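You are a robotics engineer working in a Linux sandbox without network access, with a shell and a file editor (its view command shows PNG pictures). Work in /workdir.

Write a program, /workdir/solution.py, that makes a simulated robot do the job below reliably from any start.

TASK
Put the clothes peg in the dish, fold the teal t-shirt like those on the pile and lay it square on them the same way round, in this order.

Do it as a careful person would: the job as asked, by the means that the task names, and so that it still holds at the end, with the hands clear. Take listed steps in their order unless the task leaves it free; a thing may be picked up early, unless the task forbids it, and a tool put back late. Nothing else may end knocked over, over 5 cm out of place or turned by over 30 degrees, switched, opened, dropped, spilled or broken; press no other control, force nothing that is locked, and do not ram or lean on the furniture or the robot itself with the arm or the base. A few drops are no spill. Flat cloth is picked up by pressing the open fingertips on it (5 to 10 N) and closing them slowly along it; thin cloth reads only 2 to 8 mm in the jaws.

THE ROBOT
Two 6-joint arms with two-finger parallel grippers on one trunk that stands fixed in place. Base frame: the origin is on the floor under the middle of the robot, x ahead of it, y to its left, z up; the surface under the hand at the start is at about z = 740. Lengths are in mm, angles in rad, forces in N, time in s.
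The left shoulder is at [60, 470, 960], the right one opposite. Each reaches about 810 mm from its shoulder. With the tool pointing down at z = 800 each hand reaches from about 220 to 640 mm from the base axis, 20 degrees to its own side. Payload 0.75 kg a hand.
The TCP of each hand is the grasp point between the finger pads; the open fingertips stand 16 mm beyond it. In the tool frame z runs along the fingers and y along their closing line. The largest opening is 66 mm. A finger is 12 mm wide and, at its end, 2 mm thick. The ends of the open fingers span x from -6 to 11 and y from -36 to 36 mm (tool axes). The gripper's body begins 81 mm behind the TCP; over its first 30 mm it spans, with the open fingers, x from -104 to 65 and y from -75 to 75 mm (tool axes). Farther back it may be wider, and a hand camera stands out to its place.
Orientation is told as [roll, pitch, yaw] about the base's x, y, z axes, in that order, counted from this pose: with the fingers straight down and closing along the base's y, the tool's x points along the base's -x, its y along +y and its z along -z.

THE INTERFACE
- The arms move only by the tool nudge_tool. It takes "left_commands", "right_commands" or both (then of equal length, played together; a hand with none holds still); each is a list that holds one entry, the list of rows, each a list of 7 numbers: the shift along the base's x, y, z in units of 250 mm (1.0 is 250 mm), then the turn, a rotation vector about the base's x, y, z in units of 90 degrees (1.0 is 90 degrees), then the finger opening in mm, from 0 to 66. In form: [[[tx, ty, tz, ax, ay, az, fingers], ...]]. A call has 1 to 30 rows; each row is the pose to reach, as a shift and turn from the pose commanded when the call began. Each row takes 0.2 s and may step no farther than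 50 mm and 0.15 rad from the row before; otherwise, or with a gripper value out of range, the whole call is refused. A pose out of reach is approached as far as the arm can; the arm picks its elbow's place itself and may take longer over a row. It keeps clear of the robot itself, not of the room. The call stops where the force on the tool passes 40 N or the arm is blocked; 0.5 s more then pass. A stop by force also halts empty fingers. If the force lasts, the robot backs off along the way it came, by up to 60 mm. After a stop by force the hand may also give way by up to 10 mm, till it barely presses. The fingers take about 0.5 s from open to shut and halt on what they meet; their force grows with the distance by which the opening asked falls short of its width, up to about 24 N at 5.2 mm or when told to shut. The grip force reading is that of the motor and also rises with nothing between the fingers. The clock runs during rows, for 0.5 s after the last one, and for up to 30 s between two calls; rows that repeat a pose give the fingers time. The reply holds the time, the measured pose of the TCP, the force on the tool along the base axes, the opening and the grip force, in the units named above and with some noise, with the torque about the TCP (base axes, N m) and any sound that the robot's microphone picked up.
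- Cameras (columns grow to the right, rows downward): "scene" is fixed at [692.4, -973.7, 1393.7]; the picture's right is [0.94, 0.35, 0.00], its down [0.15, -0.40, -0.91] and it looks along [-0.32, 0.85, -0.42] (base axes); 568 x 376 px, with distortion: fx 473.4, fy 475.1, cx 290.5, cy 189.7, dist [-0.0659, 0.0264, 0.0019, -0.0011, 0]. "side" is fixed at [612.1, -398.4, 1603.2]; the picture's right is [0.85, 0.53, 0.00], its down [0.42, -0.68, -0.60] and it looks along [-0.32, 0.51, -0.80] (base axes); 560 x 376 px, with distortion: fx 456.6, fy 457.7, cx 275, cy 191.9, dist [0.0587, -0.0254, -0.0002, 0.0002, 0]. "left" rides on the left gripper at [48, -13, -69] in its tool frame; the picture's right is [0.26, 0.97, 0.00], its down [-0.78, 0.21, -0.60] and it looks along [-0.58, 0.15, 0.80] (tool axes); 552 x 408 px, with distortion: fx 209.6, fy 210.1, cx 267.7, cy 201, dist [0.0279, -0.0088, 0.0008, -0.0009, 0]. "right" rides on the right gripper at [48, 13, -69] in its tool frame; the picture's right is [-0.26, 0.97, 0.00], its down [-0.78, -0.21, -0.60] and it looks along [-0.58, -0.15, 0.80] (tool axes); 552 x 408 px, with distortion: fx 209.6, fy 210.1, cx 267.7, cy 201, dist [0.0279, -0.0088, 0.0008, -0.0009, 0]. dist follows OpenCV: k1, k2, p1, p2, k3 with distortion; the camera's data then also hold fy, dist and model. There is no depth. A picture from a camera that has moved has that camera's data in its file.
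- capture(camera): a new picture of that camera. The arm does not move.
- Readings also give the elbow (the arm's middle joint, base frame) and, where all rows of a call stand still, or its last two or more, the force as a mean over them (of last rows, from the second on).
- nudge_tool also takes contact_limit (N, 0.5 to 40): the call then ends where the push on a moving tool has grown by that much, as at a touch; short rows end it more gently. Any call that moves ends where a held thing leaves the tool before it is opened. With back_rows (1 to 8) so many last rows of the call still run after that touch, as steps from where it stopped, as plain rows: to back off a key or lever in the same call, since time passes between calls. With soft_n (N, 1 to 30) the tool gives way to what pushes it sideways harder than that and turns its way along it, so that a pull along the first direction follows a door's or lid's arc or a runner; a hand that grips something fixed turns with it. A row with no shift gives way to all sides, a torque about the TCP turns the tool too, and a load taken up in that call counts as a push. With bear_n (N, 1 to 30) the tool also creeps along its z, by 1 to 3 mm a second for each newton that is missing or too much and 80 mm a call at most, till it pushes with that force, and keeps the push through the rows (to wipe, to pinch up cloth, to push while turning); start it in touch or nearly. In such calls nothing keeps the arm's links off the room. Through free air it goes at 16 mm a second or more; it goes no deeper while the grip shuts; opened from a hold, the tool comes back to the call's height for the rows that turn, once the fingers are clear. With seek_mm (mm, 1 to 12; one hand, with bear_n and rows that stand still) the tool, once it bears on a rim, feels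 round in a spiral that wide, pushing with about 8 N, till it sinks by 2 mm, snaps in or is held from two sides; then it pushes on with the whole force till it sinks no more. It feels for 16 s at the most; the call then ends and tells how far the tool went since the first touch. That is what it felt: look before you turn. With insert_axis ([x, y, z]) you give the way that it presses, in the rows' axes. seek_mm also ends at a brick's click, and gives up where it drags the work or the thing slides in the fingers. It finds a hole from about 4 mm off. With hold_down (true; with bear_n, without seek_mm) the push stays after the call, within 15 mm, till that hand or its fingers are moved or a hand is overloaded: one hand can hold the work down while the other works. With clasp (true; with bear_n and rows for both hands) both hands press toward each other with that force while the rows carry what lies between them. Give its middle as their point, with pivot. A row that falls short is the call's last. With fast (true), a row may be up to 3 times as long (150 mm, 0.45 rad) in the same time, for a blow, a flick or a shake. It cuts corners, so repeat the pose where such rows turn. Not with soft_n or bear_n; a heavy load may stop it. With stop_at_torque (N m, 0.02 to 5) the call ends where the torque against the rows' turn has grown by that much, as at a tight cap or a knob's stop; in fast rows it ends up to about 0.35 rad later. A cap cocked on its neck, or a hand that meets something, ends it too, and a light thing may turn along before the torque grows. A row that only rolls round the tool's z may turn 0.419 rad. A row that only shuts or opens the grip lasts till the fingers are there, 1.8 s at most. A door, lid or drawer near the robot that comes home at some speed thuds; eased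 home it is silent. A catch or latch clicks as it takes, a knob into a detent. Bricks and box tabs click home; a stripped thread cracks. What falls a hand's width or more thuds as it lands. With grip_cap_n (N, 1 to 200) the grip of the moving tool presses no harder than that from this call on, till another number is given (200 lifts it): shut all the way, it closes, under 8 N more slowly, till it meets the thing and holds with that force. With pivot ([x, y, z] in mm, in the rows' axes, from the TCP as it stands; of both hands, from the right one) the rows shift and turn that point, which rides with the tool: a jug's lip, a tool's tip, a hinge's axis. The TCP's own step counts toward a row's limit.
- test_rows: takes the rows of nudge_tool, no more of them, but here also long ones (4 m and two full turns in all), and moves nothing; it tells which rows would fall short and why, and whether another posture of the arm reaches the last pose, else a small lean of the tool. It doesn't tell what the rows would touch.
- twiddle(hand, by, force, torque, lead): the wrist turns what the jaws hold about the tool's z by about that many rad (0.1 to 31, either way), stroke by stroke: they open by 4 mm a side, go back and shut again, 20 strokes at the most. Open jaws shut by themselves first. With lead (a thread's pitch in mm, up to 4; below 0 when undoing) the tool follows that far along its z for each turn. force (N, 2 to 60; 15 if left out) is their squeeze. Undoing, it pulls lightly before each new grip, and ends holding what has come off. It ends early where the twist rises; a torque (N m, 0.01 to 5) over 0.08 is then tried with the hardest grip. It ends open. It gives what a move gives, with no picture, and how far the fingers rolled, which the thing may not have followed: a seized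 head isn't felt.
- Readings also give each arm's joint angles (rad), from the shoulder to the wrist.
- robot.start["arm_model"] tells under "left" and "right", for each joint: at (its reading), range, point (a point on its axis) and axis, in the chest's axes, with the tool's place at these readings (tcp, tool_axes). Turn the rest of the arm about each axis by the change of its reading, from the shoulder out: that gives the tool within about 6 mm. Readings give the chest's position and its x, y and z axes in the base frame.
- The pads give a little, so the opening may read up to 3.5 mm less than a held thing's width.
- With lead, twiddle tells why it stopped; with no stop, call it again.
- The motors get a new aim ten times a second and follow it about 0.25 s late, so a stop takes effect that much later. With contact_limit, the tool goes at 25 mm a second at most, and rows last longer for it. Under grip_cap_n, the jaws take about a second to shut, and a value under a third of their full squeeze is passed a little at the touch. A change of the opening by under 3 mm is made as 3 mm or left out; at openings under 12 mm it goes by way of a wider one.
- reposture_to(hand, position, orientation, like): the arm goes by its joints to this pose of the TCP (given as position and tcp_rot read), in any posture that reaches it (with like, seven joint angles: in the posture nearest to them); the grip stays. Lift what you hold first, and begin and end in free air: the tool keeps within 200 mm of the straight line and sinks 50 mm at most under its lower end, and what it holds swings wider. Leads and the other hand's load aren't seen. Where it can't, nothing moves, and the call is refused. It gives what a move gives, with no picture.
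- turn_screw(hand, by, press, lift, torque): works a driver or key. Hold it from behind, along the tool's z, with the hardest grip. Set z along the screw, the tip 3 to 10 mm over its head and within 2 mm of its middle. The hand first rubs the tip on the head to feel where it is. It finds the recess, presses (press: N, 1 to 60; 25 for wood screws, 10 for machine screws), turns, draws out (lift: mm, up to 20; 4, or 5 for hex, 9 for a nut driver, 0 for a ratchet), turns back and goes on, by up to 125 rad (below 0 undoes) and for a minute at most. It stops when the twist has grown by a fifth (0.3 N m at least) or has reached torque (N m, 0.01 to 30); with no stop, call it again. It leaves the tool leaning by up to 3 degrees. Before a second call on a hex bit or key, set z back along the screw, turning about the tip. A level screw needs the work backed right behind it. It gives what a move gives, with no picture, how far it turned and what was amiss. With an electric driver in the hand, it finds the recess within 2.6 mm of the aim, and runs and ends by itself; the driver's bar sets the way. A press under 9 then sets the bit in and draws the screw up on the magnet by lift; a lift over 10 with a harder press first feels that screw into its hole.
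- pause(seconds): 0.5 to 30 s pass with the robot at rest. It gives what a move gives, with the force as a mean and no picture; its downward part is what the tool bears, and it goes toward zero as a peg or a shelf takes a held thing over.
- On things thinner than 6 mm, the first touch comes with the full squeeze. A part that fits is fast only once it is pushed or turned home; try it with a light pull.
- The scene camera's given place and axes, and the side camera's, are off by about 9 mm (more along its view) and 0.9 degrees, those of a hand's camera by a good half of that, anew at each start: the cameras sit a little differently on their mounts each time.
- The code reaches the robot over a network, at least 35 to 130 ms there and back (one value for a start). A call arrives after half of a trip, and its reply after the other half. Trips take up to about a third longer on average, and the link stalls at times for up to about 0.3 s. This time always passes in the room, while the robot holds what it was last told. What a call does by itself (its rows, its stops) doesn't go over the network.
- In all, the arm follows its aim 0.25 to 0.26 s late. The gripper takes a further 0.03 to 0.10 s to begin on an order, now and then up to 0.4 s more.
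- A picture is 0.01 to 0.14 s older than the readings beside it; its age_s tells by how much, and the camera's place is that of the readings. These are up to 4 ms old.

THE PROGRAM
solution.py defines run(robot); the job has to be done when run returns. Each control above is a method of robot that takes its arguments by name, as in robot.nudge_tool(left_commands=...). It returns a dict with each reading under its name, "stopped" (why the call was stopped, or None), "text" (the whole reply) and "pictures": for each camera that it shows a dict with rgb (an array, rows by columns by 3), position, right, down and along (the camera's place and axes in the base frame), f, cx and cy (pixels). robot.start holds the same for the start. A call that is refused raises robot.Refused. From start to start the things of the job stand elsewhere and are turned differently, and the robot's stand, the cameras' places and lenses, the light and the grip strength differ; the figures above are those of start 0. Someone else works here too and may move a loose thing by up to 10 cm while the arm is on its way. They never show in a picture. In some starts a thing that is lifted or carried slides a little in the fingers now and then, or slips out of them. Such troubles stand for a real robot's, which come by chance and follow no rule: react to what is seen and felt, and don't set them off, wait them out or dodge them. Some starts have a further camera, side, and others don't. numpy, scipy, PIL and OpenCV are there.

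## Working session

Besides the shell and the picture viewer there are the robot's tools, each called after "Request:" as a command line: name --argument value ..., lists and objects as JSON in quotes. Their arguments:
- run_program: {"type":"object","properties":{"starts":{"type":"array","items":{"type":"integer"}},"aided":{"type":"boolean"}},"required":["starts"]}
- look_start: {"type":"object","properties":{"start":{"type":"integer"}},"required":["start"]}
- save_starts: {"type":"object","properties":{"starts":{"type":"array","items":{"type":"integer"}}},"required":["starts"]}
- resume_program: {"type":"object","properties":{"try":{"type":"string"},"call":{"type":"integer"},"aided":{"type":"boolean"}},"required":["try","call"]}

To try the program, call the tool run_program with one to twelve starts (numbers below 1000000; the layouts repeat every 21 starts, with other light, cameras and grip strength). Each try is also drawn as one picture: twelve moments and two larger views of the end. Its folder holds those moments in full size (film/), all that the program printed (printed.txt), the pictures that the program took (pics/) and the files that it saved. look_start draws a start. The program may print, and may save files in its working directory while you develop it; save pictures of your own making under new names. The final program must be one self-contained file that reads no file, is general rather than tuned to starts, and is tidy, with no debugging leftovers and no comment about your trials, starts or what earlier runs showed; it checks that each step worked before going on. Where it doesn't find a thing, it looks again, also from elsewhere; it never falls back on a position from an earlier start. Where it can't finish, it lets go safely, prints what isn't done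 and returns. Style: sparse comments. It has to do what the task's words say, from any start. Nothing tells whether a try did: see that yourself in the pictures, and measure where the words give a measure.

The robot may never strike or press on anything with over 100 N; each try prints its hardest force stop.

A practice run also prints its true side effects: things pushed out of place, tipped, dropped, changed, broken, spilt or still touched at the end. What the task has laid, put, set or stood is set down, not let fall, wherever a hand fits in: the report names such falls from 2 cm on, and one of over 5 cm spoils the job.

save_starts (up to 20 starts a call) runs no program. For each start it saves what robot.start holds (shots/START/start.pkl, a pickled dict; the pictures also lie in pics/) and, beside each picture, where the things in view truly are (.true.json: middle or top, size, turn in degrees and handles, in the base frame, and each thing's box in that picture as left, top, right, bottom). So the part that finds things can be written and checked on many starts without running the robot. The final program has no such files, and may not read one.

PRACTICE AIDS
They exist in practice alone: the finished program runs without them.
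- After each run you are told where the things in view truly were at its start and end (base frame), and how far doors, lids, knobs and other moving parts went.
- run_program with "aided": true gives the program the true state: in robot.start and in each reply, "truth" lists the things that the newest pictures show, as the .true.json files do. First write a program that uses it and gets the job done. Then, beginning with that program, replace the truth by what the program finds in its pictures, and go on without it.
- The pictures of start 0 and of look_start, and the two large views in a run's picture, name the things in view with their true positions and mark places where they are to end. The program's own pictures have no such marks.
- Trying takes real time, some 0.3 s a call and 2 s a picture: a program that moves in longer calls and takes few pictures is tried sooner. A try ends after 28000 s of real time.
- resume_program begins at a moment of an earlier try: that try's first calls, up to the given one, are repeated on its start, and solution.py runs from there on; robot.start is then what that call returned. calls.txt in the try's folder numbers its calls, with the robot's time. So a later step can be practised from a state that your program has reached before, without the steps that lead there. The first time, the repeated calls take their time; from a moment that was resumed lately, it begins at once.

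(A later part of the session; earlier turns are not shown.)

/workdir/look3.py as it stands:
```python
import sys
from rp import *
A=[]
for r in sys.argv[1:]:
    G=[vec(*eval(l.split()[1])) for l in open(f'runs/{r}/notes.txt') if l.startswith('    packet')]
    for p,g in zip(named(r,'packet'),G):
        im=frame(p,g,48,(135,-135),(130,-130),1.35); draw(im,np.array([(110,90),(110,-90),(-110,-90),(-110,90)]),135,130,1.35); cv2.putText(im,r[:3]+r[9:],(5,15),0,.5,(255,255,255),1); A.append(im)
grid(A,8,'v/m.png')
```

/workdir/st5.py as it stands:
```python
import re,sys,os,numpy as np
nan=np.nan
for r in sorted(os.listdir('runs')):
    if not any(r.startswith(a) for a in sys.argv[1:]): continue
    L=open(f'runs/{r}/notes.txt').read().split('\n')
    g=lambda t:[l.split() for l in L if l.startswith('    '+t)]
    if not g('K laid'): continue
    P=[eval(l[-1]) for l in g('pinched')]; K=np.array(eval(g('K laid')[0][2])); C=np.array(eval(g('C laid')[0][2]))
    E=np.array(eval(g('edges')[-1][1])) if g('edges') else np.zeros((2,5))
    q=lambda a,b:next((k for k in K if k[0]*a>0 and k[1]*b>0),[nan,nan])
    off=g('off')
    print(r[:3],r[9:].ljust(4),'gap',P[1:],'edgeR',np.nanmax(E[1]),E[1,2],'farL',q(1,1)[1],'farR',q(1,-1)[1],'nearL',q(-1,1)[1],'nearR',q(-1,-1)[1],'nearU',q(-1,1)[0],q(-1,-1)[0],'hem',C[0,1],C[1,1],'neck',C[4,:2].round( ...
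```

Request:
run_program --starts '[171,185,174,182,183,186,187,191]' --aided true

```text
start 171: the program ran to its end; ended at 242 s after 140 calls; force stops 0; side effects: none; picture: runs/034_start171/film.png
truly, at the start (base frame, mm): clothes peg middle [244.0, -123.0, 748.0], turned 8.0 degrees; class dish top [495.0, 510.0, 745.0], turned -90.0 degrees; teal t-shirt middle [418.0, 140.0, 742.0], its own corners (two of the hem, then the upper outer ends) [[187.0, 306.0, 742.0], [187.0, -27.0, 742.0], [533.0, -113.0, 743.0], [533.0, 392.0, 743.0]], the middle of its top edge [621.0, 140.0, 742.0], 100% lying open; folded teal t-shirt middle [309.0, 528.0, 771.0], turned -93.0 degrees; dish middle [495.0, 510.0, 755.0], turned -90.0 degrees; folded teal t-shirt middle [307.0, 528.0, 750.0], turned -96.0 degrees; napkin middle [390.0, -280.0, 755.0], its own corners [[386.0, -188.0, 741.0], [346.0, -274.0, 741.0], [384.0, -437.0, 741.0], [519.0, -251.0, 741.0]], 31% lying open
truly, at the end (base frame, mm): clothes peg middle [498.0, 507.0, 753.0], turned -91.0 degrees; class dish top [498.0, 510.0, 745.0], turned -90.0 degrees; teal t-shirt middle [299.0, 543.0, 797.0], its own corners (two of the hem, then the upper outer ends) [[361.0, 565.0, 795.0], [375.0, 498.0, 788.0], [338.0, 573.0, 788.0], [364.0, 506.0, 801.0]], the middle of its top edge [423.0, 552.0, 783.0], 29% lying open; napkin middle [390.0, -280.0, 755.0], its own corners [[386.0, -188.0, 741.0], [346.0, -274.0, 741.0], [384.0, -437.0, 741.0], [519.0, -251.0, 741.0]], 31% lying open; flavour card middle [205.0, -360.0, 773.0], turned -90.0 degrees; iced petit four middle [227.0, -480.0, 764.0], turned -96.0 degrees; folded teal t-shirt middle [319.0, 537.0, 771.0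], turned -88.0 degrees; iced petit four middle [227.0, -557.0, 763.0], turned -92.0 degrees; folded teal t-shirt middle [319.0, 533.0, 750.0], turned -88.0 degrees; dish middle [498.0, 510.0, 755.0], turned -90.0 degrees; sample plate middle [227.0, -595.0, 743.0], turned -90.0 degrees; iced petit four middle [227.0, -634.0, 763.0], turned -86.0 degrees; door lever middle [-11.0, 722.0, 1021.0], turned to -0.0 degrees (shut 0.0, open 40.0); leaflet middle [668.0, -560.0, 873.0], turned -90.0 degrees
truly, parts that move: door lever turns from 0 (shut) to 40 (open) degrees: -0 at the start, -0 to -0 on the way, -0 at the end

start 185: the program ran to its end; ended at 223 s after 127 calls; force stops 0; side effects: none; picture: runs/034_start185/film.png
truly, at the start (base frame, mm): clothes peg middle [385.0, -154.0, 748.0], turned -93.0 degrees; class dish top [545.0, 460.0, 745.0], turned -90.0 degrees; teal t-shirt middle [468.0, 90.0, 742.0], its own corners (two of the hem, then the upper outer ends) [[237.0, 256.0, 742.0], [237.0, -77.0, 742.0], [583.0, -163.0, 743.0], [583.0, 342.0, 743.0]], the middle of its top edge [671.0, 90.0, 742.0], 100% lying open; folded teal t-shirt middle [351.0, 416.0, 771.0], turned -89.0 degrees; folded teal t-shirt middle [349.0, 420.0, 750.0], turned -92.0 degrees; dish middle [545.0, 460.0, 755.0], turned -90.0 degrees; napkin middle [440.0, -330.0, 755.0], its own corners [[436.0, -238.0, 741.0], [396.0, -324.0, 741.0], [434.0, -487.0, 741.0], [569.0, -301.0, 741.0]], 31% lying open; flavour card middle [255.0, -410.0, 773.0], turned -90.0 degrees
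truly, at the end (base frame, mm): clothes peg middle [531.0, 455.0, 753.0], turned -88.0 degrees; class dish top [540.0, 461.0, 745.0], turned -87.0 degrees; teal t-shirt middle [318.0, 409.0, 795.0], its own corners (two of the hem, then the upper outer ends) [[392.0, 459.0, 788.0], [391.0, 376.0, 790.0], [373.0, 415.0, 787.0], [389.0, 379.0, 798.0]], the middle of its top edge [441.0, 425.0, 783.0], 29% lying open; flavour card middle [255.0, -410.0, 773.0], turned -90.0 degrees; napkin middle [440.0, -330.0, 755.0], its own corners [[436.0, -238.0, 741.0], [396.0, -324.0, 741.0], [434.0, -487.0, 741.0], [569.0, -301.0, 741.0]], 31% lying open; iced petit four middle [277.0, -530.0, 764.0], turned -96.0 degrees; folded teal t-shirt middle [333.0, 413.0, 771.0], turned -83.0 degrees; folded teal t-shirt middle [336.0, 413.0, 750.0], turned -84.0 degrees; iced petit four middle [277.0, -607.0, 763.0], turned -92.0 degrees; dish middle [540.0, 461.0, 755.0], turned -87.0 degrees; sample plate middle [277.0, -645.0, 743.0], turned -90.0 degrees; door lever middle [39.0, 672.0, 1021.0], turned to -0.0 degrees (shut 0.0, open 40.0); iced petit four middle [277.0, -684.0, 763.0], turned -86.0 degrees
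truly, parts that move: door lever turns from 0 (shut) to 40 (open) degrees: -0 at the start, -0 to -0 on the way, -0 at the end

start 174: the program ran to its end; ended at 218 s after 132 calls; force stops 0; side effects: none; picture: runs/034_start174/film.png
truly, at the start (base frame, mm): clothes peg middle [315.0, -189.0, 748.0], turned -23.0 degrees; class dish top [545.0, 460.0, 745.0], turned -90.0 degrees; teal t-shirt middle [468.0, 90.0, 742.0], its own corners (two of the hem, then the upper outer ends) [[237.0, 256.0, 742.0], [237.0, -77.0, 742.0], [583.0, -163.0, 743.0], [583.0, 342.0, 743.0]], the middle of its top edge [671.0, 90.0, 742.0], 100% lying open; folded teal t-shirt middle [360.0, 428.0, 771.0], turned -90.0 degrees; folded teal t-shirt middle [359.0, 430.0, 750.0], turned -93.0 degrees; napkin middle [440.0, -330.0, 755.0], its own corners [[436.0, -238.0, 741.0], [396.0, -324.0, 741.0], [434.0, -487.0, 741.0], [569.0, -301.0, 741.0]], 31% lying open; dish middle [545.0, 460.0, 755.0], turned -90.0 degrees; flavour card middle [255.0, -410.0, 773.0], turned -90.0 degrees
truly, at the end (base frame, mm): clothes peg middle [547.0, 460.0, 753.0], turned -91.0 degrees; class dish top [546.0, 460.0, 745.0], turned -90.0 degrees; teal t-shirt middle [341.0, 433.0, 797.0], its own corners (two of the hem, then the upper outer ends) [[426.0, 470.0, 788.0], [435.0, 401.0, 786.0], [398.0, 443.0, 787.0], [394.0, 375.0, 806.0]], the middle of its top edge [458.0, 443.0, 783.0], 26% lying open; flavour card middle [255.0, -410.0, 773.0], turned -90.0 degrees; napkin middle [440.0, -330.0, 755.0], its own corners [[436.0, -238.0, 741.0], [396.0, -324.0, 741.0], [434.0, -487.0, 741.0], [569.0, -301.0, 741.0]], 31% lying open; iced petit four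 middle [277.0, -530.0, 764.0], turned -96.0 degrees; folded teal t-shirt middle [355.0, 431.0, 771.0], turned -92.0 degrees; folded teal t-shirt middle [355.0, 425.0, 750.0], turned -92.0 degrees; iced petit four middle [277.0, -607.0, 763.0], turned -92.0 degrees; dish middle [546.0, 460.0, 755.0], turned -90.0 degrees; sample plate middle [277.0, -645.0, 743.0], turned -90.0 degrees; door lever middle [39.0, 672.0, 1021.0], turned to -0.0 degrees (shut 0.0, open 40.0); iced petit four middle [277.0, -684.0, 763.0], turned -86.0 degrees
truly, parts that move: door lever turns from 0 (shut) to 40 (open) degrees: -0 at the start, -0 to -0 on the way, -0 at the end

start 182: the program ran to its end; ended at 228 s after 134 calls; force stops 0; side effects: none; picture: runs/034_start182/film.png
truly, at the start (base frame, mm): clothes peg middle [283.0, -108.0, 748.0], turned 17.0 degrees; class dish top [545.0, 460.0, 745.0], turned -90.0 degrees; teal t-shirt middle [468.0, 90.0, 742.0], its own corners (two of the hem, then the upper outer ends) [[237.0, 257.0, 742.0], [237.0, -76.0, 742.0], [583.0, -162.0, 743.0], [583.0, 342.0, 743.0]], the middle of its top edge [671.0, 90.0, 742.0], 100% lying open; folded teal t-shirt middle [354.0, 476.0, 771.0], turned -91.0 degrees; folded teal t-shirt middle [352.0, 478.0, 750.0], turned -94.0 degrees; dish middle [545.0, 460.0, 755.0], turned -90.0 degrees; napkin middle [440.0, -330.0, 755.0], its own corners [[436.0, -238.0, 741.0], [396.0, -324.0, 741.0], [435.0, -487.0, 741.0], [569.0, -301.0, 741.0]], 31% lying open
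truly, at the end (base frame, mm): clothes peg middle [550.0, 457.0, 753.0], turned -90.0 degrees; class dish top [551.0, 460.0, 745.0], turned -90.0 degrees; teal t-shirt middle [334.0, 484.0, 795.0], its own corners (two of the hem, then the upper outer ends) [[416.0, 516.0, 787.0], [408.0, 441.0, 787.0], [394.0, 487.0, 791.0], [396.0, 435.0, 804.0]], the middle of its top edge [453.0, 486.0, 783.0], 28% lying open; flavour card middle [255.0, -410.0, 773.0], turned -90.0 degrees; napkin middle [440.0, -330.0, 755.0], its own corners [[436.0, -238.0, 741.0], [396.0, -324.0, 741.0], [435.0, -487.0, 741.0], [569.0, -301.0, 741.0]], 31% lying open; iced petit four middle [277.0, -530.0, 764.0], turned -96.0 degrees; folded teal t-shirt middle [348.0, 480.0, 771.0], turned -92.0 degrees; folded teal t-shirt middle [348.0, 474.0, 750.0], turned -91.0 degrees; iced petit four middle [277.0, -607.0, 763.0], turned -92.0 degrees; dish middle [551.0, 460.0, 755.0], turned -90.0 degrees; door lever middle [39.0, 672.0, 1021.0], turned to -0.0 degrees (shut 0.0, open 40.0); sample plate middle [277.0, -645.0, 743.0], turned -90.0 degrees; iced petit four middle [277.0, -684.0, 763.0], turned -86.0 degrees
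truly, parts that move: door lever turns from 0 (shut) to 40 (open) degrees: -0 at the start, -0 to -0 on the way, -0 at the end

start 183: the program ran to its end; ended at 253 s after 151 calls; force stops 0; side effects: none; picture: runs/034_start183/film.png
truly, at the start (base frame, mm): clothes peg middle [277.0, -178.0, 748.0], turned 3.0 degrees; class dish top [545.0, 560.0, 745.0], turned -90.0 degrees; teal t-shirt middle [468.0, 190.0, 742.0], its own corners (two of the hem, then the upper outer ends) [[237.0, 357.0, 742.0], [237.0, 24.0, 742.0], [583.0, -62.0, 743.0], [583.0, 442.0, 743.0]], the middle of its top edge [671.0, 190.0, 742.0], 100% lying open; folded teal t-shirt middle [354.0, 558.0, 771.0], turned -89.0 degrees; folded teal t-shirt middle [353.0, 561.0, 750.0], turned -92.0 degrees; napkin middle [440.0, -230.0, 755.0], its own corners [[436.0, -138.0, 741.0], [396.0, -224.0, 741.0], [435.0, -387.0, 741.0], [569.0, -201.0, 741.0]], 31% lying open; dish middle [545.0, 560.0, 755.0], turned -90.0 degrees; flavour card middle [255.0, -310.0, 773.0], turned -90.0 degrees
truly, at the end (base frame, mm): clothes peg middle [541.0, 548.0, 753.0], turned -92.0 degrees; class dish top [543.0, 560.0, 745.0], turned -90.0 degrees; teal t-shirt middle [331.0, 558.0, 795.0], its own corners (two of the hem, then the upper outer ends) [[419.0, 577.0, 787.0], [416.0, 495.0, 786.0], [394.0, 583.0, 794.0], [384.0, 510.0, 797.0]], the middle of its top edge [449.0, 572.0, 783.0], 28% lying open; flavour card middle [255.0, -310.0, 773.0], turned -90.0 degrees; iced petit four middle [277.0, -430.0, 764.0], turned -96.0 degrees; napkin middle [440.0, -230.0, 755.0], its own corners [[436.0, -138.0, 741.0], [396.0, -224.0, 741.0], [435.0, -387.0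, 741.0], [569.0, -201.0, 741.0]], 31% lying open; iced petit four middle [277.0, -507.0, 763.0], turned -92.0 degrees; folded teal t-shirt middle [352.0, 562.0, 771.0], turned -88.0 degrees; sample plate middle [277.0, -545.0, 743.0], turned -90.0 degrees; iced petit four middle [277.0, -584.0, 763.0], turned -86.0 degrees; folded teal t-shirt middle [357.0, 558.0, 750.0], turned -88.0 degrees; dish middle [543.0, 560.0, 755.0], turned -90.0 degrees; door lever middle [39.0, 772.0, 1021.0], turned to -0.0 degrees (shut 0.0, open 40.0); iced petit four middle [277.0, -661.0, 763.0], turned -87.0 degrees
truly, parts that move: door lever turns from 0 (shut) to 40 (open) degrees: -0 at the start, -0 to -0 on the way, -0 at the end

start 186: the program ran to its end; ended at 216 s after 122 calls; force stops 0; side effects: none; picture: runs/034_start186/film.png
truly, at the start (base frame, mm): clothes peg middle [266.0, -113.0, 748.0], turned 150.0 degrees; class dish top [495.0, 460.0, 745.0], turned -90.0 degrees; teal t-shirt middle [418.0, 90.0, 742.0], its own corners (two of the hem, then the upper outer ends) [[187.0, 257.0, 742.0], [187.0, -76.0, 742.0], [533.0, -162.0, 743.0], [533.0, 342.0, 743.0]], the middle of its top edge [621.0, 90.0, 742.0], 100% lying open; folded teal t-shirt middle [308.0, 447.0, 771.0], turned -88.0 degrees; folded teal t-shirt middle [306.0, 451.0, 750.0], turned -90.0 degrees; dish middle [495.0, 460.0, 755.0], turned -90.0 degrees; napkin middle [390.0, -330.0, 755.0], its own corners [[386.0, -238.0, 741.0], [346.0, -324.0, 741.0], [385.0, -487.0, 741.0], [519.0, -301.0, 741.0]], 31% lying open
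truly, at the end (base frame, mm): clothes peg middle [489.0, 464.0, 753.0], turned 90.0 degrees; class dish top [494.0, 460.0, 745.0], turned -89.0 degrees; teal t-shirt middle [317.0, 449.0, 797.0], its own corners (two of the hem, then the upper outer ends) [[395.0, 483.0, 787.0], [392.0, 444.0, 785.0], [364.0, 462.0, 793.0], [393.0, 412.0, 796.0]], the middle of its top edge [436.0, 458.0, 783.0], 27% lying open; napkin middle [390.0, -330.0, 755.0], its own corners [[386.0, -238.0, 741.0], [346.0, -324.0, 741.0], [385.0, -487.0, 741.0], [519.0, -301.0, 741.0]], 31% lying open; flavour card middle [205.0, -410.0, 773.0], turned -90.0 degrees; iced petit four middle [227.0, -530.0, 764.0], turned -96.0 degrees; folded teal t-shirt middle [333.0, 445.0, 771.0], turned -88.0 degrees; folded teal t-shirt middle [332.0, 442.0, 750.0], turned -88.0 degrees; dish middle [494.0, 460.0, 755.0], turned -89.0 degrees; iced petit four middle [227.0, -607.0, 763.0], turned -92.0 degrees; sample plate middle [227.0, -645.0, 743.0], turned -90.0 degrees; door lever middle [-11.0, 672.0, 1021.0], turned to -0.0 degrees (shut 0.0, open 40.0); iced petit four middle [227.0, -684.0, 763.0], turned -86.0 degrees
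truly, parts that move: door lever turns from 0 (shut) to 40 (open) degrees: -0 at the start, -0 to -0 on the way, -0 at the end

start 187: the program ran to its end; ended at 276 s after 168 calls; force stops 0; side effects: none; picture: runs/034_start187/film.png
truly, at the start (base frame, mm): clothes peg middle [297.0, -236.0, 748.0], turned -107.0 degrees; class dish top [545.0, 460.0, 745.0], turned -90.0 degrees; teal t-shirt middle [468.0, 90.0, 742.0], its own corners (two of the hem, then the upper outer ends) [[237.0, 256.0, 742.0], [237.0, -77.0, 742.0], [583.0, -163.0, 743.0], [583.0, 342.0, 743.0]], the middle of its top edge [671.0, 90.0, 742.0], 100% lying open; folded teal t-shirt middle [361.0, 459.0, 771.0], turned -90.0 degrees; folded teal t-shirt middle [360.0, 461.0, 750.0], turned -92.0 degrees; dish middle [545.0, 460.0, 755.0], turned -90.0 degrees; napkin middle [440.0, -330.0, 755.0], its own corners [[436.0, -238.0, 741.0], [396.0, -324.0, 741.0], [434.0, -487.0, 741.0], [569.0, -301.0, 741.0]], 31% lying open; flavour card middle [255.0, -410.0, 773.0], turned -90.0 degrees
truly, at the end (base frame, mm): clothes peg middle [547.0, 453.0, 753.0], turned -92.0 degrees; class dish top [546.0, 460.0, 745.0], turned -91.0 degrees; teal t-shirt middle [337.0, 470.0, 794.0], its own corners (two of the hem, then the upper outer ends) [[405.0, 509.0, 788.0], [410.0, 439.0, 789.0], [395.0, 479.0, 786.0], [404.0, 428.0, 799.0]], the middle of its top edge [459.0, 484.0, 783.0], 29% lying open; flavour card middle [255.0, -410.0, 773.0], turned -90.0 degrees; napkin middle [440.0, -330.0, 755.0], its own corners [[436.0, -238.0, 741.0], [396.0, -324.0, 741.0], [434.0, -487.0, 741.0], [569.0, -301.0, 741.0]], 31% lying open; iced petit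 four middle [277.0, -530.0, 764.0], turned -96.0 degrees; folded teal t-shirt middle [361.0, 468.0, 771.0], turned -88.0 degrees; folded teal t-shirt middle [363.0, 462.0, 750.0], turned -89.0 degrees; iced petit four middle [277.0, -607.0, 763.0], turned -92.0 degrees; door lever middle [39.0, 672.0, 1021.0], turned to -0.0 degrees (shut 0.0, open 40.0); dish middle [546.0, 460.0, 755.0], turned -91.0 degrees; sample plate middle [277.0, -645.0, 743.0], turned -90.0 degrees; iced petit four middle [277.0, -684.0, 763.0], turned -86.0 degrees
truly, parts that move: door lever turns from 0 (shut) to 40 (open) degrees: -0 at the start, -0 to -0 on the way, -0 at the end

start 191: the program ran to its end; ended at 259 s after 140 calls; force stops 0; side effects: none; picture: runs/034_start191/film.png
truly, at the start (base frame, mm): clothes peg middle [289.0, -187.0, 748.0], turned 62.0 degrees; class dish top [545.0, 560.0, 745.0], turned -90.0 degrees; teal t-shirt middle [468.0, 190.0, 742.0], its own corners (two of the hem, then the upper outer ends) [[237.0, 356.0, 742.0], [237.0, 23.0, 742.0], [583.0, -63.0, 743.0], [583.0, 442.0, 743.0]], the middle of its top edge [671.0, 190.0, 742.0], 100% lying open; folded teal t-shirt middle [354.0, 548.0, 771.0], turned -87.0 degrees; napkin middle [440.0, -230.0, 755.0], its own corners [[436.0, -138.0, 741.0], [396.0, -224.0, 741.0], [434.0, -387.0, 741.0], [569.0, -201.0, 741.0]], 31% lying open; folded teal t-shirt middle [354.0, 553.0, 750.0], turned -90.0 degrees; flavour card middle [255.0, -310.0, 773.0], turned -90.0 degrees; dish middle [545.0, 560.0, 755.0], turned -90.0 degrees
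truly, at the end (base frame, mm): clothes peg middle [547.0, 563.0, 753.0], turned 89.0 degrees; class dish top [548.0, 560.0, 745.0], turned -90.0 degrees; teal t-shirt middle [334.0, 548.0, 796.0], its own corners (two of the hem, then the upper outer ends) [[415.0, 583.0, 790.0], [433.0, 544.0, 786.0], [376.0, 586.0, 790.0], [397.0, 507.0, 803.0]], the middle of its top edge [448.0, 558.0, 783.0], 26% lying open; flavour card middle [255.0, -310.0, 773.0], turned -90.0 degrees; iced petit four middle [277.0, -430.0, 764.0], turned -96.0 degrees; napkin middle [440.0, -230.0, 755.0], its own corners [[436.0, -138.0, 741.0], [396.0, -224.0, 741.0], [434.0, -387.0, 741.0], [569.0, -201.0, 741.0]], 31% lying open; iced petit four middle [277.0, -507.0, 763.0], turned -92.0 degrees; folded teal t-shirt middle [346.0, 544.0, 771.0], turned -86.0 degrees; sample plate middle [277.0, -545.0, 743.0], turned -90.0 degrees; iced petit four middle [277.0, -584.0, 763.0], turned -86.0 degrees; folded teal t-shirt middle [350.0, 542.0, 750.0], turned -86.0 degrees; dish middle [548.0, 560.0, 755.0], turned -90.0 degrees; door lever middle [39.0, 772.0, 1021.0], turned to -0.0 degrees (shut 0.0, open 40.0); iced petit four middle [277.0, -661.0, 763.0], turned -87.0 degrees
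truly, parts that move: door lever turns from 0 (shut) to 40 (open) degrees: -0 at the start, -0 to -0 on the way, -0 at the end
```

```bash
cd /workdir; python3 st5.py 034; for r in runs/034_*; do echo == $r; cat $r/printed.txt; grep -E "^ +(edges|packet|K patted|K end)" $r/notes.txt | cut -c1-130; done; python3 look3.py $(ls runs | grep ^034)
```

```text
034 171  gap [[3.7, 3.2], [6.5, 5.3]] edgeR 102.0 96.0 farL 95 farR -97 nearL 87 nearR -82 nearU -105 -112 hem 16.0 -51.0 neck [105.   0.] 0.29 1.14 64
034 174  gap [[3.7, 3.1], [6.8, 6.1]] edgeR 85 84 farL 92 farR -83 nearL 76 nearR -88 nearU -105 -104 hem 34.0 -35.0 neck [103.   8.] -1.37 0.09 56
034 182  gap [[3.4, 3.4], [6.2, 6.0]] edgeR 84.0 82.0 farL 87 farR -91 nearL 83 nearR -86 nearU -107 -108 hem 29.0 -45.0 neck [105.  -0.] 0.74 -2.2 61
034 183  gap [[3.6, 3.4], [7.2, 6.2]] edgeR 88.0 88.0 farL 107 farR -74 nearL 85 nearR -86 nearU -111 -110 hem 13 -61 neck [97 15] 1.35 -2.9 60
034 185  gap [[3.3, 3.6], [6.3, 6.9]] edgeR 95.0 93.0 farL 89 farR -96 nearL 85 nearR -100 nearU -108 -113 hem 33.0 -50.0 neck [109.  -7.] 2.2 -0.20 68
034 186  gap [[3.8, 3.1], [5.9, 6.3]] edgeR 82.0 82.0 farL 108 farR -73 nearL 79 nearR -87 nearU -106 -99 hem 33.0 -6.4 neck [106.   7.] 0.47 -2.4 57
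034 187  gap [[3.5, 3.2], [5.0, 6.2]] edgeR 96 89 farL 111 farR -96 nearL 87 nearR -81 nearU -116 -112 hem 35.0 -34.0 neck [103.  13.] -4.5 -1.07 60
034 191  gap [[4.7, 3.4], [7.0, 6.5]] edgeR 83.0 81.0 farL 96 farR -89 nearL 76 nearR -82 nearU -107 -102 hem 27.0 -15.0 neck [102.  -1.] 2.6 8.1 59
== runs/034_start171
    edges [[84,85,87,89,nan],[102,98,96,96,96]]
    packet [328,230,0.07] [[9.9,-2.4],-0.05] 0.98 [[-26,-8.0],[14,6.0]] [335,227,0.03]
    K end [[-114,-74],[93,-86],[97,106],[-109,95]] [-20,6.7] 0.29
== runs/034_start174
    edges [[96,91,88,86,94],[76,80,84,84,85]]
    packet [349,233,-0.02] [[8.5,-2.9],0.13] 0.92 [[-14,-4.0],[10,6.0]] [355,231,0.03]
    K end [[-102,-86],[105,-75],[90,100],[-107,79]] [-14,1.51] 0.26
== runs/034_start182
    edges [[89,86,87,88,nan],[84,83,82,78,76]]
    packet [343,234,-0.02] [[10,-5.8],0.01] 0.93 [[-20,-4.0],[14,2.0]] [349,231,-0.02]
    K end [[-107,-81],[101,-81],[103,96],[-109,88]] [-14,3.5] 0.28
== runs/034_start183
    edges [[93,93,92,90,nan],[86,87,88,84,83]]
    packet [355,230,0.02] [[9.4,5.2],0.12] 0.88 [[-18,-16],[6.0,14]] [356,234,0.12]
    packet [355,230,0.02] [[8.1,-7.9],0.01] 0.89 [[-24,-26],[2.0,-6.0]] [357,224,0.03]
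    K patted [[-114,-89],[96,-90],[88,88],[-109,82]] [-20,-11] 0.28
    packet [355,230,0.02] [[8.1,-1.64],0.04] 0.89 [[-24,-20],[2.0,0.00]] [356,227,0.04]
    K patted [[-115,-88],[95,-91],[91,87],[-108,83]] [-20,-9.6] 0.28
    K end [[-115,-82],[96,-81],[88,96],[-110,89]] [-21,-3.3] 0.28
== runs/034_start185
    edges [[nan,89,87,85,nan],[82,88,93,92,95]]
    packet [347,248,0.00] [[6.4,-5.5],0.07] 0.95 [[-22,-12],[16,6.0]] [360,240,-0.01]
    K end [[-112,-95],[99,-91],[92,102],[-108,90]] [-15,-2.1] 0.29
== runs/034_start186
    edges [[95,91,89,90,nan],[80,82,82,79,79]]
    packet [326,235,0.11] [[10,-3.4],0.06] 0.90 [[-18,-2.0],[12,16]] [333,239,0.14]
    packet [326,235,0.11] [[10,-3.4],0.06] 0.91 [[-16,0.00],[14,12]] [333,239,0.14]
    K patted [[-99,-87],[108,-74],[88,103],[-106,79]] [-14,2.5] 0.27
    K end [[-101,-85],[107,-70],[86,107],[-108,81]] [-16,4.6] 0.27
== runs/034_start187
    edges [[102,93,87,84,91],[74,83,89,91,96]]
    packet [362,237,-0.06] [[9.3,5.4],0.15] 0.91 [[-20,-8.0],[12,16]] [363,231,-0.08]
    packet [362,237,-0.06] [[10,-7.5],0.04] 0.91 [[-18,-22],[10,-2.0]] [356,224,-0.18]
    K patted [[89,-112],[97,91],[-112,86],[-119,-83]] [-19,-9.0] 0.29
    packet [362,237,-0.06] [[7.7,3.1],0.13] 0.90 [[-24,-6.0],[8.0,14]] [362,236,0.01]
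    K patted [[-116,-83],[88,-105],[95,97],[-113,86]] [-18,-7.0] 0.30
    K end [[-121,-76],[83,-98],[88,110],[-121,94]] [-24,2.8] 0.29
== runs/034_start191
    edges [[nan,89,83,82,nan],[77,78,81,81,83]]
    packet [366,236,0.01] [[6.5,-5.4],0.09] 0.84 [[-12,2.0],[8.0,8.0]] [370,237,0.01]
    K end [[-102,-78],[99,-81],[88,104],[-108,80]] [-12,4.8] 0.26
```

View /workdir/v/m.png

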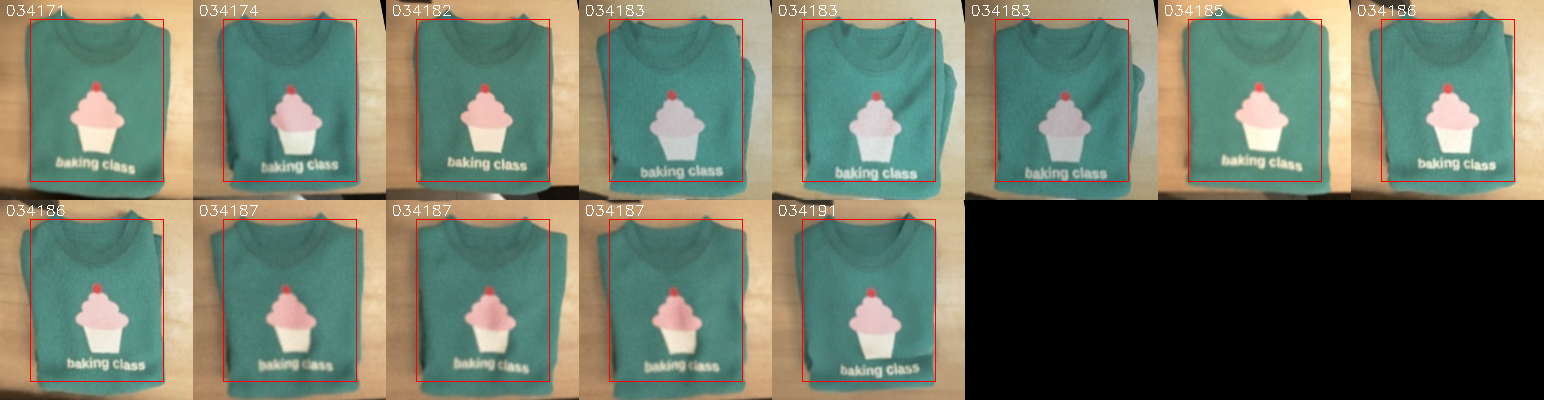

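```bash
cd /workdir && grep -H "Not done" runs/0[12-3]*/printed.txt | cut -c1-220 | tail -30; ls runs | wc -l; cat c_geo.py c_vis.py
```

```text
runs/011_start65/printed.txt:Not done: row 21 steps farther than a row can; nothing moved
runs/018_start65/printed.txt:Not done: the shirt slipped from the fingers or the arms were stopped
runs/020_start24/printed.txt:Not done: Can't pickle <class '<run_path>.Skew'>: import of module '<run_path>' failed
runs/020_start28/printed.txt:Not done: Can't pickle <class '<run_path>.Skew'>: import of module '<run_path>' failed
runs/020_start29/printed.txt:Not done: Can't pickle <class '<run_path>.Skew'>: import of module '<run_path>' failed
runs/020_start30/printed.txt:Not done: Can't pickle <class '<run_path>.Skew'>: import of module '<run_path>' failed
runs/020_start32/printed.txt:Not done: Can't pickle <class '<run_path>.Skew'>: import of module '<run_path>' failed
runs/020_start34/printed.txt:Not done: Can't pickle <class '<run_path>.Skew'>: import of module '<run_path>' failed
runs/020_start36/printed.txt:Not done: Can't pickle <class '<run_path>.Skew'>: import of module '<run_path>' failed
runs/020_start65/printed.txt:Not done: Can't pickle <class '<run_path>.Skew'>: import of module '<run_path>' failed
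runs/022_start142/printed.txt:Not done: folding the shirt, laying it on the pile (the shirt's sides would not stay tucked under).
runs/026_start110/printed.txt:Not done: putting the peg in the dish, folding the shirt, laying it on the pile (the left hand cannot reach [341, -172]).
155
"""Peg into the dish, then fold the t-shirt and lay it on the pile."""
import re

import cv2
import numpy as np
from scipy.optimize import least_squares, minimize
from scipy.spatial.transform import Rotation

PI = np.pi
HANDS = ("left", "right")
SIDE = {"left": 1, "right": -1}
TABLE = 740.0
OPEN = 66.0
TIP = np.array([2.5, 0.0, 16.0])
DOWN = np.diag([-1.0, 1.0, -1.0])


def vec(*a):
    return np.array(a, float)


def unit(v):
    return v / np.linalg.norm(v)


def heading(a):
    return vec(np.cos(a), np.sin(a), 0)


def turn(*v):
    return Rotation.from_rotvec(np.ravel(v)).as_matrix()


def rotvec(R):
    return Rotation.from_matrix(R).as_rotvec()


def wrap(a, period=2 * PI):
    return (a + period / 2) % period - period / 2


def at(p, height):
    return vec(p[0], p[1], TABLE + height)


def place(pose, u, v, height=0.0):
    """Base-frame point at (u, v) of a thing that lies at pose (x, y, yaw)."""
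    return at(pose, height) + heading(pose[2]) * u + heading(pose[2] + PI / 2) * v


def local(pose, p):
    c, s = np.cos(pose[2]), np.sin(pose[2])
    return (np.asarray(p)[..., :2] - pose[:2]) @ np.array([[c, -s], [s, c]])


def mirrored(half):
    return np.array(half + [(u, -v) for u, v in half[::-1] if v], float)


# Outlines in mm: u runs toward the collar, v to the left.
SHIRT = mirrored([(0, 166), (261, 166), (249, 206), (338, 260), (408, 142), (448, 54), (438, 30), (434, 0)])
STRIP = mirrored([(0, 92), (440, 92)])
PILE = mirrored([(-110, 72), (-100, 89), (89, 90), (108, 53), (98, 30), (94, 0)])
DISH = mirrored([(-75, 35), (75, 35)])
PILE_HEIGHT = 38.0


# ---------------------------------------------------------------- pictures

def blur(a, sigma):
    return cv2.GaussianBlur(a.astype(np.float32), (0, 0), sigma)


def morph(mask, op, r):
    disc = cv2.getStructuringElement(cv2.MORPH_ELLIPSE, (2 * r + 1, 2 * r + 1))
    return cv2.morphologyEx(mask.astype(np.uint8), op, disc) > 0


def nearest_rotation(columns):
    u, _, vt = np.linalg.svd(np.array(columns, float).T)
    return u @ vt


def camera_mount(hand):
    s = SIDE[hand]
    axes = nearest_rotation([[0.26 * s, 0.97, 0], [-0.78, 0.21 * s, -0.6], [-0.58, 0.15 * s, 0.8]])
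    return vec(48, -13 * s, -69), axes


class Picture:
    def __init__(self, data, hand=None):
        self.rgb = np.asarray(data["rgb"])
        self.hand = hand
        self.eye = vec(*data["position"])
        self.axes = nearest_rotation([data["right"], data["down"], data["along"]])
        self.K = np.array([[data["f"], 0, data["cx"]], [0, data.get("fy", data["f"]), data["cy"]], [0, 0, 1.0]])
        self.dist = vec(*data.get("dist", [0] * 5))
        self.pivot = self.eye
        self.free = np.ones(self.rgb.shape[:2], bool)
        if hand:
            seat, axes = camera_mount(hand)
            self.tool = self.axes @ axes.T
            self.pivot = self.eye + self.tool @ (TIP - seat)
        r, g, b = np.moveaxis(blur(self.rgb, 0.7), -1, 0)
        warm = (r > 1.02 * g) & (r > 1.12 * b)
        self.glare = (r > 225) & (r > 0.95 * g)
        self.warm = warm | self.glare
        self.light = np.percentile(r[warm], 75) if warm.sum() > 1500 else 170.0
        self.wood = warm & (r > 0.36 * self.light)
        self.teal = (0.6 * g + 0.4 * b - r > 4 + 0.02 * g) & (g > 0.92 * b) & (g > 1.14 * r)
        self.yellow = warm & (b < 0.45 * r) & (g - b > 0.57 * (r - b)) & (r > 0.25 * self.light)
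        self.dish = np.zeros(warm.shape, np.uint8)
        walls = morph(morph(self.yellow, cv2.MORPH_OPEN, 1), cv2.MORPH_CLOSE, 2).astype(np.uint8)
        for line in cv2.findContours(walls, cv2.RETR_EXTERNAL, cv2.CHAIN_APPROX_SIMPLE)[0]:
            cv2.fillConvexPoly(self.dish, cv2.convexHull(line), 1)
        self.dish = self.dish > 0

    def rays(self, px):
        n = cv2.undistortPoints(np.asarray(px, float).reshape(-1, 1, 2), self.K, self.dist).reshape(-1, 2)
        return np.c_[n, np.ones(len(n))] @ self.axes.T

    def ground(self, px, height):
        return hit(self.eye, self.rays(px), height)

    def project(self, points):
        q = (points - self.eye) @ self.axes
        x, y = np.moveaxis(q[..., :2] / np.maximum(q[..., 2:], 1.0), -1, 0)
        r2 = x * x + y * y
        k1, k2, p1, p2, k3 = self.dist
        g = 1 + r2 * (k1 + r2 * (k2 + r2 * k3))
        u = x * g + 2 * p1 * x * y + p2 * (r2 + 2 * x * x)
        v = y * g + 2 * p2 * x * y + p1 * (r2 + 2 * y * y)
        px = np.stack([u, v], -1) * np.diag(self.K)[:2] + self.K[:2, 2]
        return np.where((r2 < 3.2)[..., None], px, -99).astype(np.float32)

    def sample(self, image, points):
        px = self.project(points)
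        return cv2.remap(image.astype(np.float32), px[..., 0], px[..., 1], cv2.INTER_LINEAR)

    def correct(self, rotation, shift=(0, 0, 0)):
        self.eye = self.pivot + rotation @ (self.eye + self.tool @ shift - self.pivot)
        self.axes = rotation @ self.axes

    def fingertips(self, shift):
        seat, axes = camera_mount(self.hand)
        corners = np.array([vec(9, s * 33 - SIDE[self.hand], 13.5) for s in (-1, 1)]) - seat
        q = (corners - shift) @ axes @ self.K.T
        return corners, q[:, :2] / q[:, 2:]

    def mask_fingers(self, shift):
        """Marks what the wide-open fingers hide."""
        s = SIDE[self.hand]
        shapes = ([(7, -7), (-320, -4), (-320, 300), (-150, 300), (9, 26)],
                  [(0, -9), (260, 105), (260, 300), (42, 300), (-15, 16)])
        hidden = np.zeros(self.free.shape, np.uint8)
        for tip, shape in zip(self.fingertips(shift)[1][::s], shapes):
            cv2.fillPoly(hidden, [np.int32(tip + np.array(shape) * (s, 1))], 1)
        self.free = hidden == 0

    def rim(self, mask):
        """Rays through a mask's border, and through points just outside it."""
        mask = morph(mask, cv2.MORPH_OPEN, 1)
        lines = cv2.findContours(mask.astype(np.uint8), cv2.RETR_EXTERNAL, cv2.CHAIN_APPROX_NONE)[0]
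        q = np.vstack([c[::2, 0] for c in lines if len(c) > 30] + [np.zeros((1, 2), int)])
        soft = blur(mask, 2)
        n = -np.c_[cv2.Sobel(soft, -1, 1, 0)[q[:, 1], q[:, 0]], cv2.Sobel(soft, -1, 0, 1)[q[:, 1], q[:, 0]]]
        n /= np.linalg.norm(n, axis=1, keepdims=True) + 1e-9
        inside = ((q > 4) & (q < np.array(mask.shape[::-1]) - 5)).all(1)
        q, n = q[inside], n[inside]
        x, y = np.rint(q + 4 * n).astype(int).T
        keep = self.free[y, x] & self.free[q[:, 1], q[:, 0]] & (self.wood | self.glare)[y, x]
        q, n = q[keep] + 0.5 * n[keep], n[keep]
        if len(q) < 10:
            return np.zeros((0, 3)), np.zeros((0, 3))
        return self.rays(q), self.rays(q + np.c_[-n[:, 1], n[:, 0]])


def hit(eye, rays, height):
    return eye + rays * (TABLE + height - eye[2]) / np.minimum(rays[:, 2:], -1e-3)


def mount_shift(pic):
    """How far a hand camera sits off its seat (tool axes), from where it sees the open fingertips."""
    corners, expected = pic.fingertips(np.zeros(3))
    dark = morph(blur(pic.rgb.max(-1), 0.7) < 0.3 * pic.light + 4, cv2.MORPH_OPEN, 1).astype(np.uint8)
    normal, moment = 0.002 * np.eye(3), np.zeros(3)
    for s, corner, (u, v) in zip((-1, 1), corners, np.rint(expected).astype(int)):
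        labels = cv2.connectedComponents(dark[v - 36:v + 48, u - 42:u + 43])[1]
        low = labels[-1][labels[-1] > 0]
        if not len(low):
            return None
        y, x = np.nonzero(labels == np.bincount(low).argmax())
        out = -y - 0.8 * s * x
        found = np.c_[x - 42, y - 36][out >= out.max() - 1].mean(0)
        if np.abs(found).max() > 33:
            return None
        ray = unit(pic.rays(found + (u, v))[0] @ pic.tool)
        across = np.eye(3) - np.outer(ray, ray)
        normal += across
        moment += across @ corner
    return np.linalg.solve(normal, moment)


def grain_turn(pic):
    """Turn about the base's x and z that makes the table's grain run straight along y."""
    seen = morph(pic.wood & pic.free & ~pic.yellow, cv2.MORPH_ERODE, 3)
    log = np.log(pic.rgb.sum(-1) + 20.0)
    fine, coarse = (blur(log * seen, s) / np.maximum(blur(seen, s), 1e-3) for s in (0.7, 2.5))
    grain = np.clip(fine - coarse, -0.04, 0.04)
    seen = morph(seen, cv2.MORPH_ERODE, 2)
    y, x = np.nonzero(seen)
    if len(x) < 12000:
        return None
    rays = pic.rays(np.c_[x, y])
    steep = rays[:, 2] < -0.3 * np.linalg.norm(rays, axis=1)
    x, y, rays = x[steep], y[steep], rays[steep]
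    gx, gy = cv2.Sobel(grain, -1, 1, 0) * seen, cv2.Sobel(grain, -1, 0, 1) * seen
    a, b, c = (blur(m, 5)[y, x] for m in (gx * gx, gx * gy, gy * gy))
    lined = np.hypot(a - c, 2 * b) > 0.6 * (a + c)
    if lined.sum() < 1500:
        return None
    angle = 0.5 * np.arctan2(2 * b, a - c)[lined]
    n = np.cross(rays[lined], np.c_[-np.sin(angle), np.cos(angle), 0 * angle] @ pic.axes.T)
    n /= np.linalg.norm(n, axis=1, keepdims=True)
    slope, w = np.c_[-n[:, 2], n[:, 0]], np.zeros(2)
    for spread in (0.12, 0.08, 0.05, 0.03, 0.03):
        miss = n[:, 1] + slope @ w
        weighted = slope.T / (1 + (miss / spread) ** 2) ** 2
        w -= np.linalg.solve(weighted @ slope + 0.01 * np.eye(2), weighted @ miss)
    values = grain[y, x] / grain[y, x].std()

    def smear(w, step):
        d = rays @ turn(w[0], 0, w[1]).T
        band = np.arctan2(d[:, 0], -d[:, 2]) / step
        band -= band.min()
        i, f = np.r_[band, band + 1].astype(int), np.r_[1 - band % 1, band % 1]
        return -np.sum(np.bincount(i, f * np.tile(values, 2)) ** 2 / (np.bincount(i, f) + 30))

    for step in (0.008, 0.004):
        simplex = w + 2 * step * np.array([[0, 0], [1, 0], [0, 1]])
        best = minimize(smear, w, (step,), "Nelder-Mead", options=dict(initial_simplex=simplex, xatol=3e-4, fatol=50))
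        w = best.x
    return w if -best.fun > 0.08 * len(values) and np.abs(w).max() < 0.2 else None


def search(pics, colour, outline, height, yaws, taken=()):
    """Rough pose (x, y, yaw) of an outline among the patches of a colour, or None."""
    cell, size = 6.0, 50
    xs, ys = np.arange(-200, 1150, cell), np.arange(-900, 1100, cell)
    grid = np.stack(np.meshgrid(xs, ys, [TABLE + height], indexing="ij"), -1)[:, :, 0]
    yes, no = np.zeros((2,) + grid.shape[:2], np.float32)
    for pic in pics:
        weight = 3.0 if pic.hand else 1.0
        mask = getattr(pic, colour)
        yes += weight * pic.sample(mask & pic.free, grid)
        no += weight * pic.sample(pic.wood & ~mask & pic.free, grid)
    votes = (yes - no) / (yes + no + 0.3)
    for pose, shape in taken:
        corners = np.array([place(pose, *q)[:2] for q in shape])
        cv2.fillPoly(votes, [np.int32((corners - (xs[0], ys[0]))[:, ::-1] / cell)], -0.3)
    middle = (outline.max(0) + outline.min(0)) / 2
    best = (0.35, None)
    for yaw in yaws:
        corners = np.array([place((0, 0, yaw), *q)[:2] for q in outline - middle])
        inner = np.zeros((2 * size + 1,) * 2, np.float32)
        cv2.fillPoly(inner, [np.int32(np.rint(corners[:, ::-1] / cell + size))], 1)
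        ring = morph(inner, cv2.MORPH_DILATE, 4) - inner
        score = cv2.filter2D(votes, -1, 0.75 * inner / inner.sum() - 0.25 * ring / ring.sum())
        i, j = np.unravel_index(score.argmax(), score.shape)
        if score[i, j] > best[0]:
            best = (score[i, j], vec(*place((xs[i], ys[j], yaw), *-middle)[:2], yaw))
    return best[1]


def fit(pic, colour, outline, heights, guess, reach=30.0, focus=None):
    """Pose of an outline that best meets a colour's border in a picture, or None.

    The camera's tilt is fitted with it. With focus (a point, a radius) only the border near there counts.
    """
    rays, beside = pic.rim(getattr(pic, colour))
    edges = np.roll(outline, -1, 0) - outline
    lengths = np.linalg.norm(edges, axis=1)
    normals = np.c_[-edges[:, 1], edges[:, 0]] / lengths[:, None]
    middle = outline.mean(0) if focus is None else local(guess, focus[0])
    centre = place(guess, *middle)

    def pose_of(x):
        return vec(*place((*(centre[:2] + x[:2]), guess[2] + x[2]), *-middle)[:2], guess[2] + x[2])

    def points(x, rays, height):
        tilt = turn(x[3], x[4], 0)
        eye = pic.pivot + tilt @ (pic.eye - pic.pivot) + (0, 0, x[5])
        return local(pose_of(x), hit(eye, rays @ tilt.T, height))

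    x = np.zeros(6)
    prior = vec(reach, reach, 0.15, 0.015, 0.025, 3)
    for gate in (1.6 * reach, reach, 0.6 * reach, 10, 6, 5):
        low = points(x, rays, heights[0])
        along = points(x, beside, heights[0]) - low
        outward = np.c_[-along[:, 1], along[:, 0]] / (np.linalg.norm(along, axis=1, keepdims=True) + 1e-9)
        offsets = np.array([points(x, rays, h)[:, None] - outline for h in heights])
        level = (offsets * normals).sum(-1).argmin(0)
        offset = np.take_along_axis(offsets, level[None, ..., None], 0)[0]
        share = np.clip((offset * edges).sum(-1) / lengths ** 2, 0, 1)
        gap = np.linalg.norm(offset - share[..., None] * edges, axis=-1) + 1e3 * (outward @ normals.T < 0.6)
        keep = gap.min(1) < gate
        if focus is not None:
            keep &= np.linalg.norm(low - middle, axis=1) < focus[1]
        if keep.sum() < 25:
            return None
        edge = gap.argmin(1)[keep]
        height = np.array(heights)[level[keep, edge]][:, None]
        noise = (2 + 0.012 * np.linalg.norm(hit(pic.eye, rays[keep], 0) - pic.eye, axis=1)) * (keep.sum() / 80) ** 0.5

        def misses(x):
            return ((points(x, rays[keep], height) - outline[edge]) * normals[edge]).sum(1)

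        def residuals(x):
            e = misses(x)
            return np.r_[e / noise / (1 + (3 * e / gate) ** 2) ** 0.25, x / prior]

        x = least_squares(residuals, x, x_scale=prior, max_nfev=15).x
    spread = np.linalg.eigvalsh(normals[edge].T @ normals[edge])[0]
    return pose_of(x) if spread > 4 else None
```

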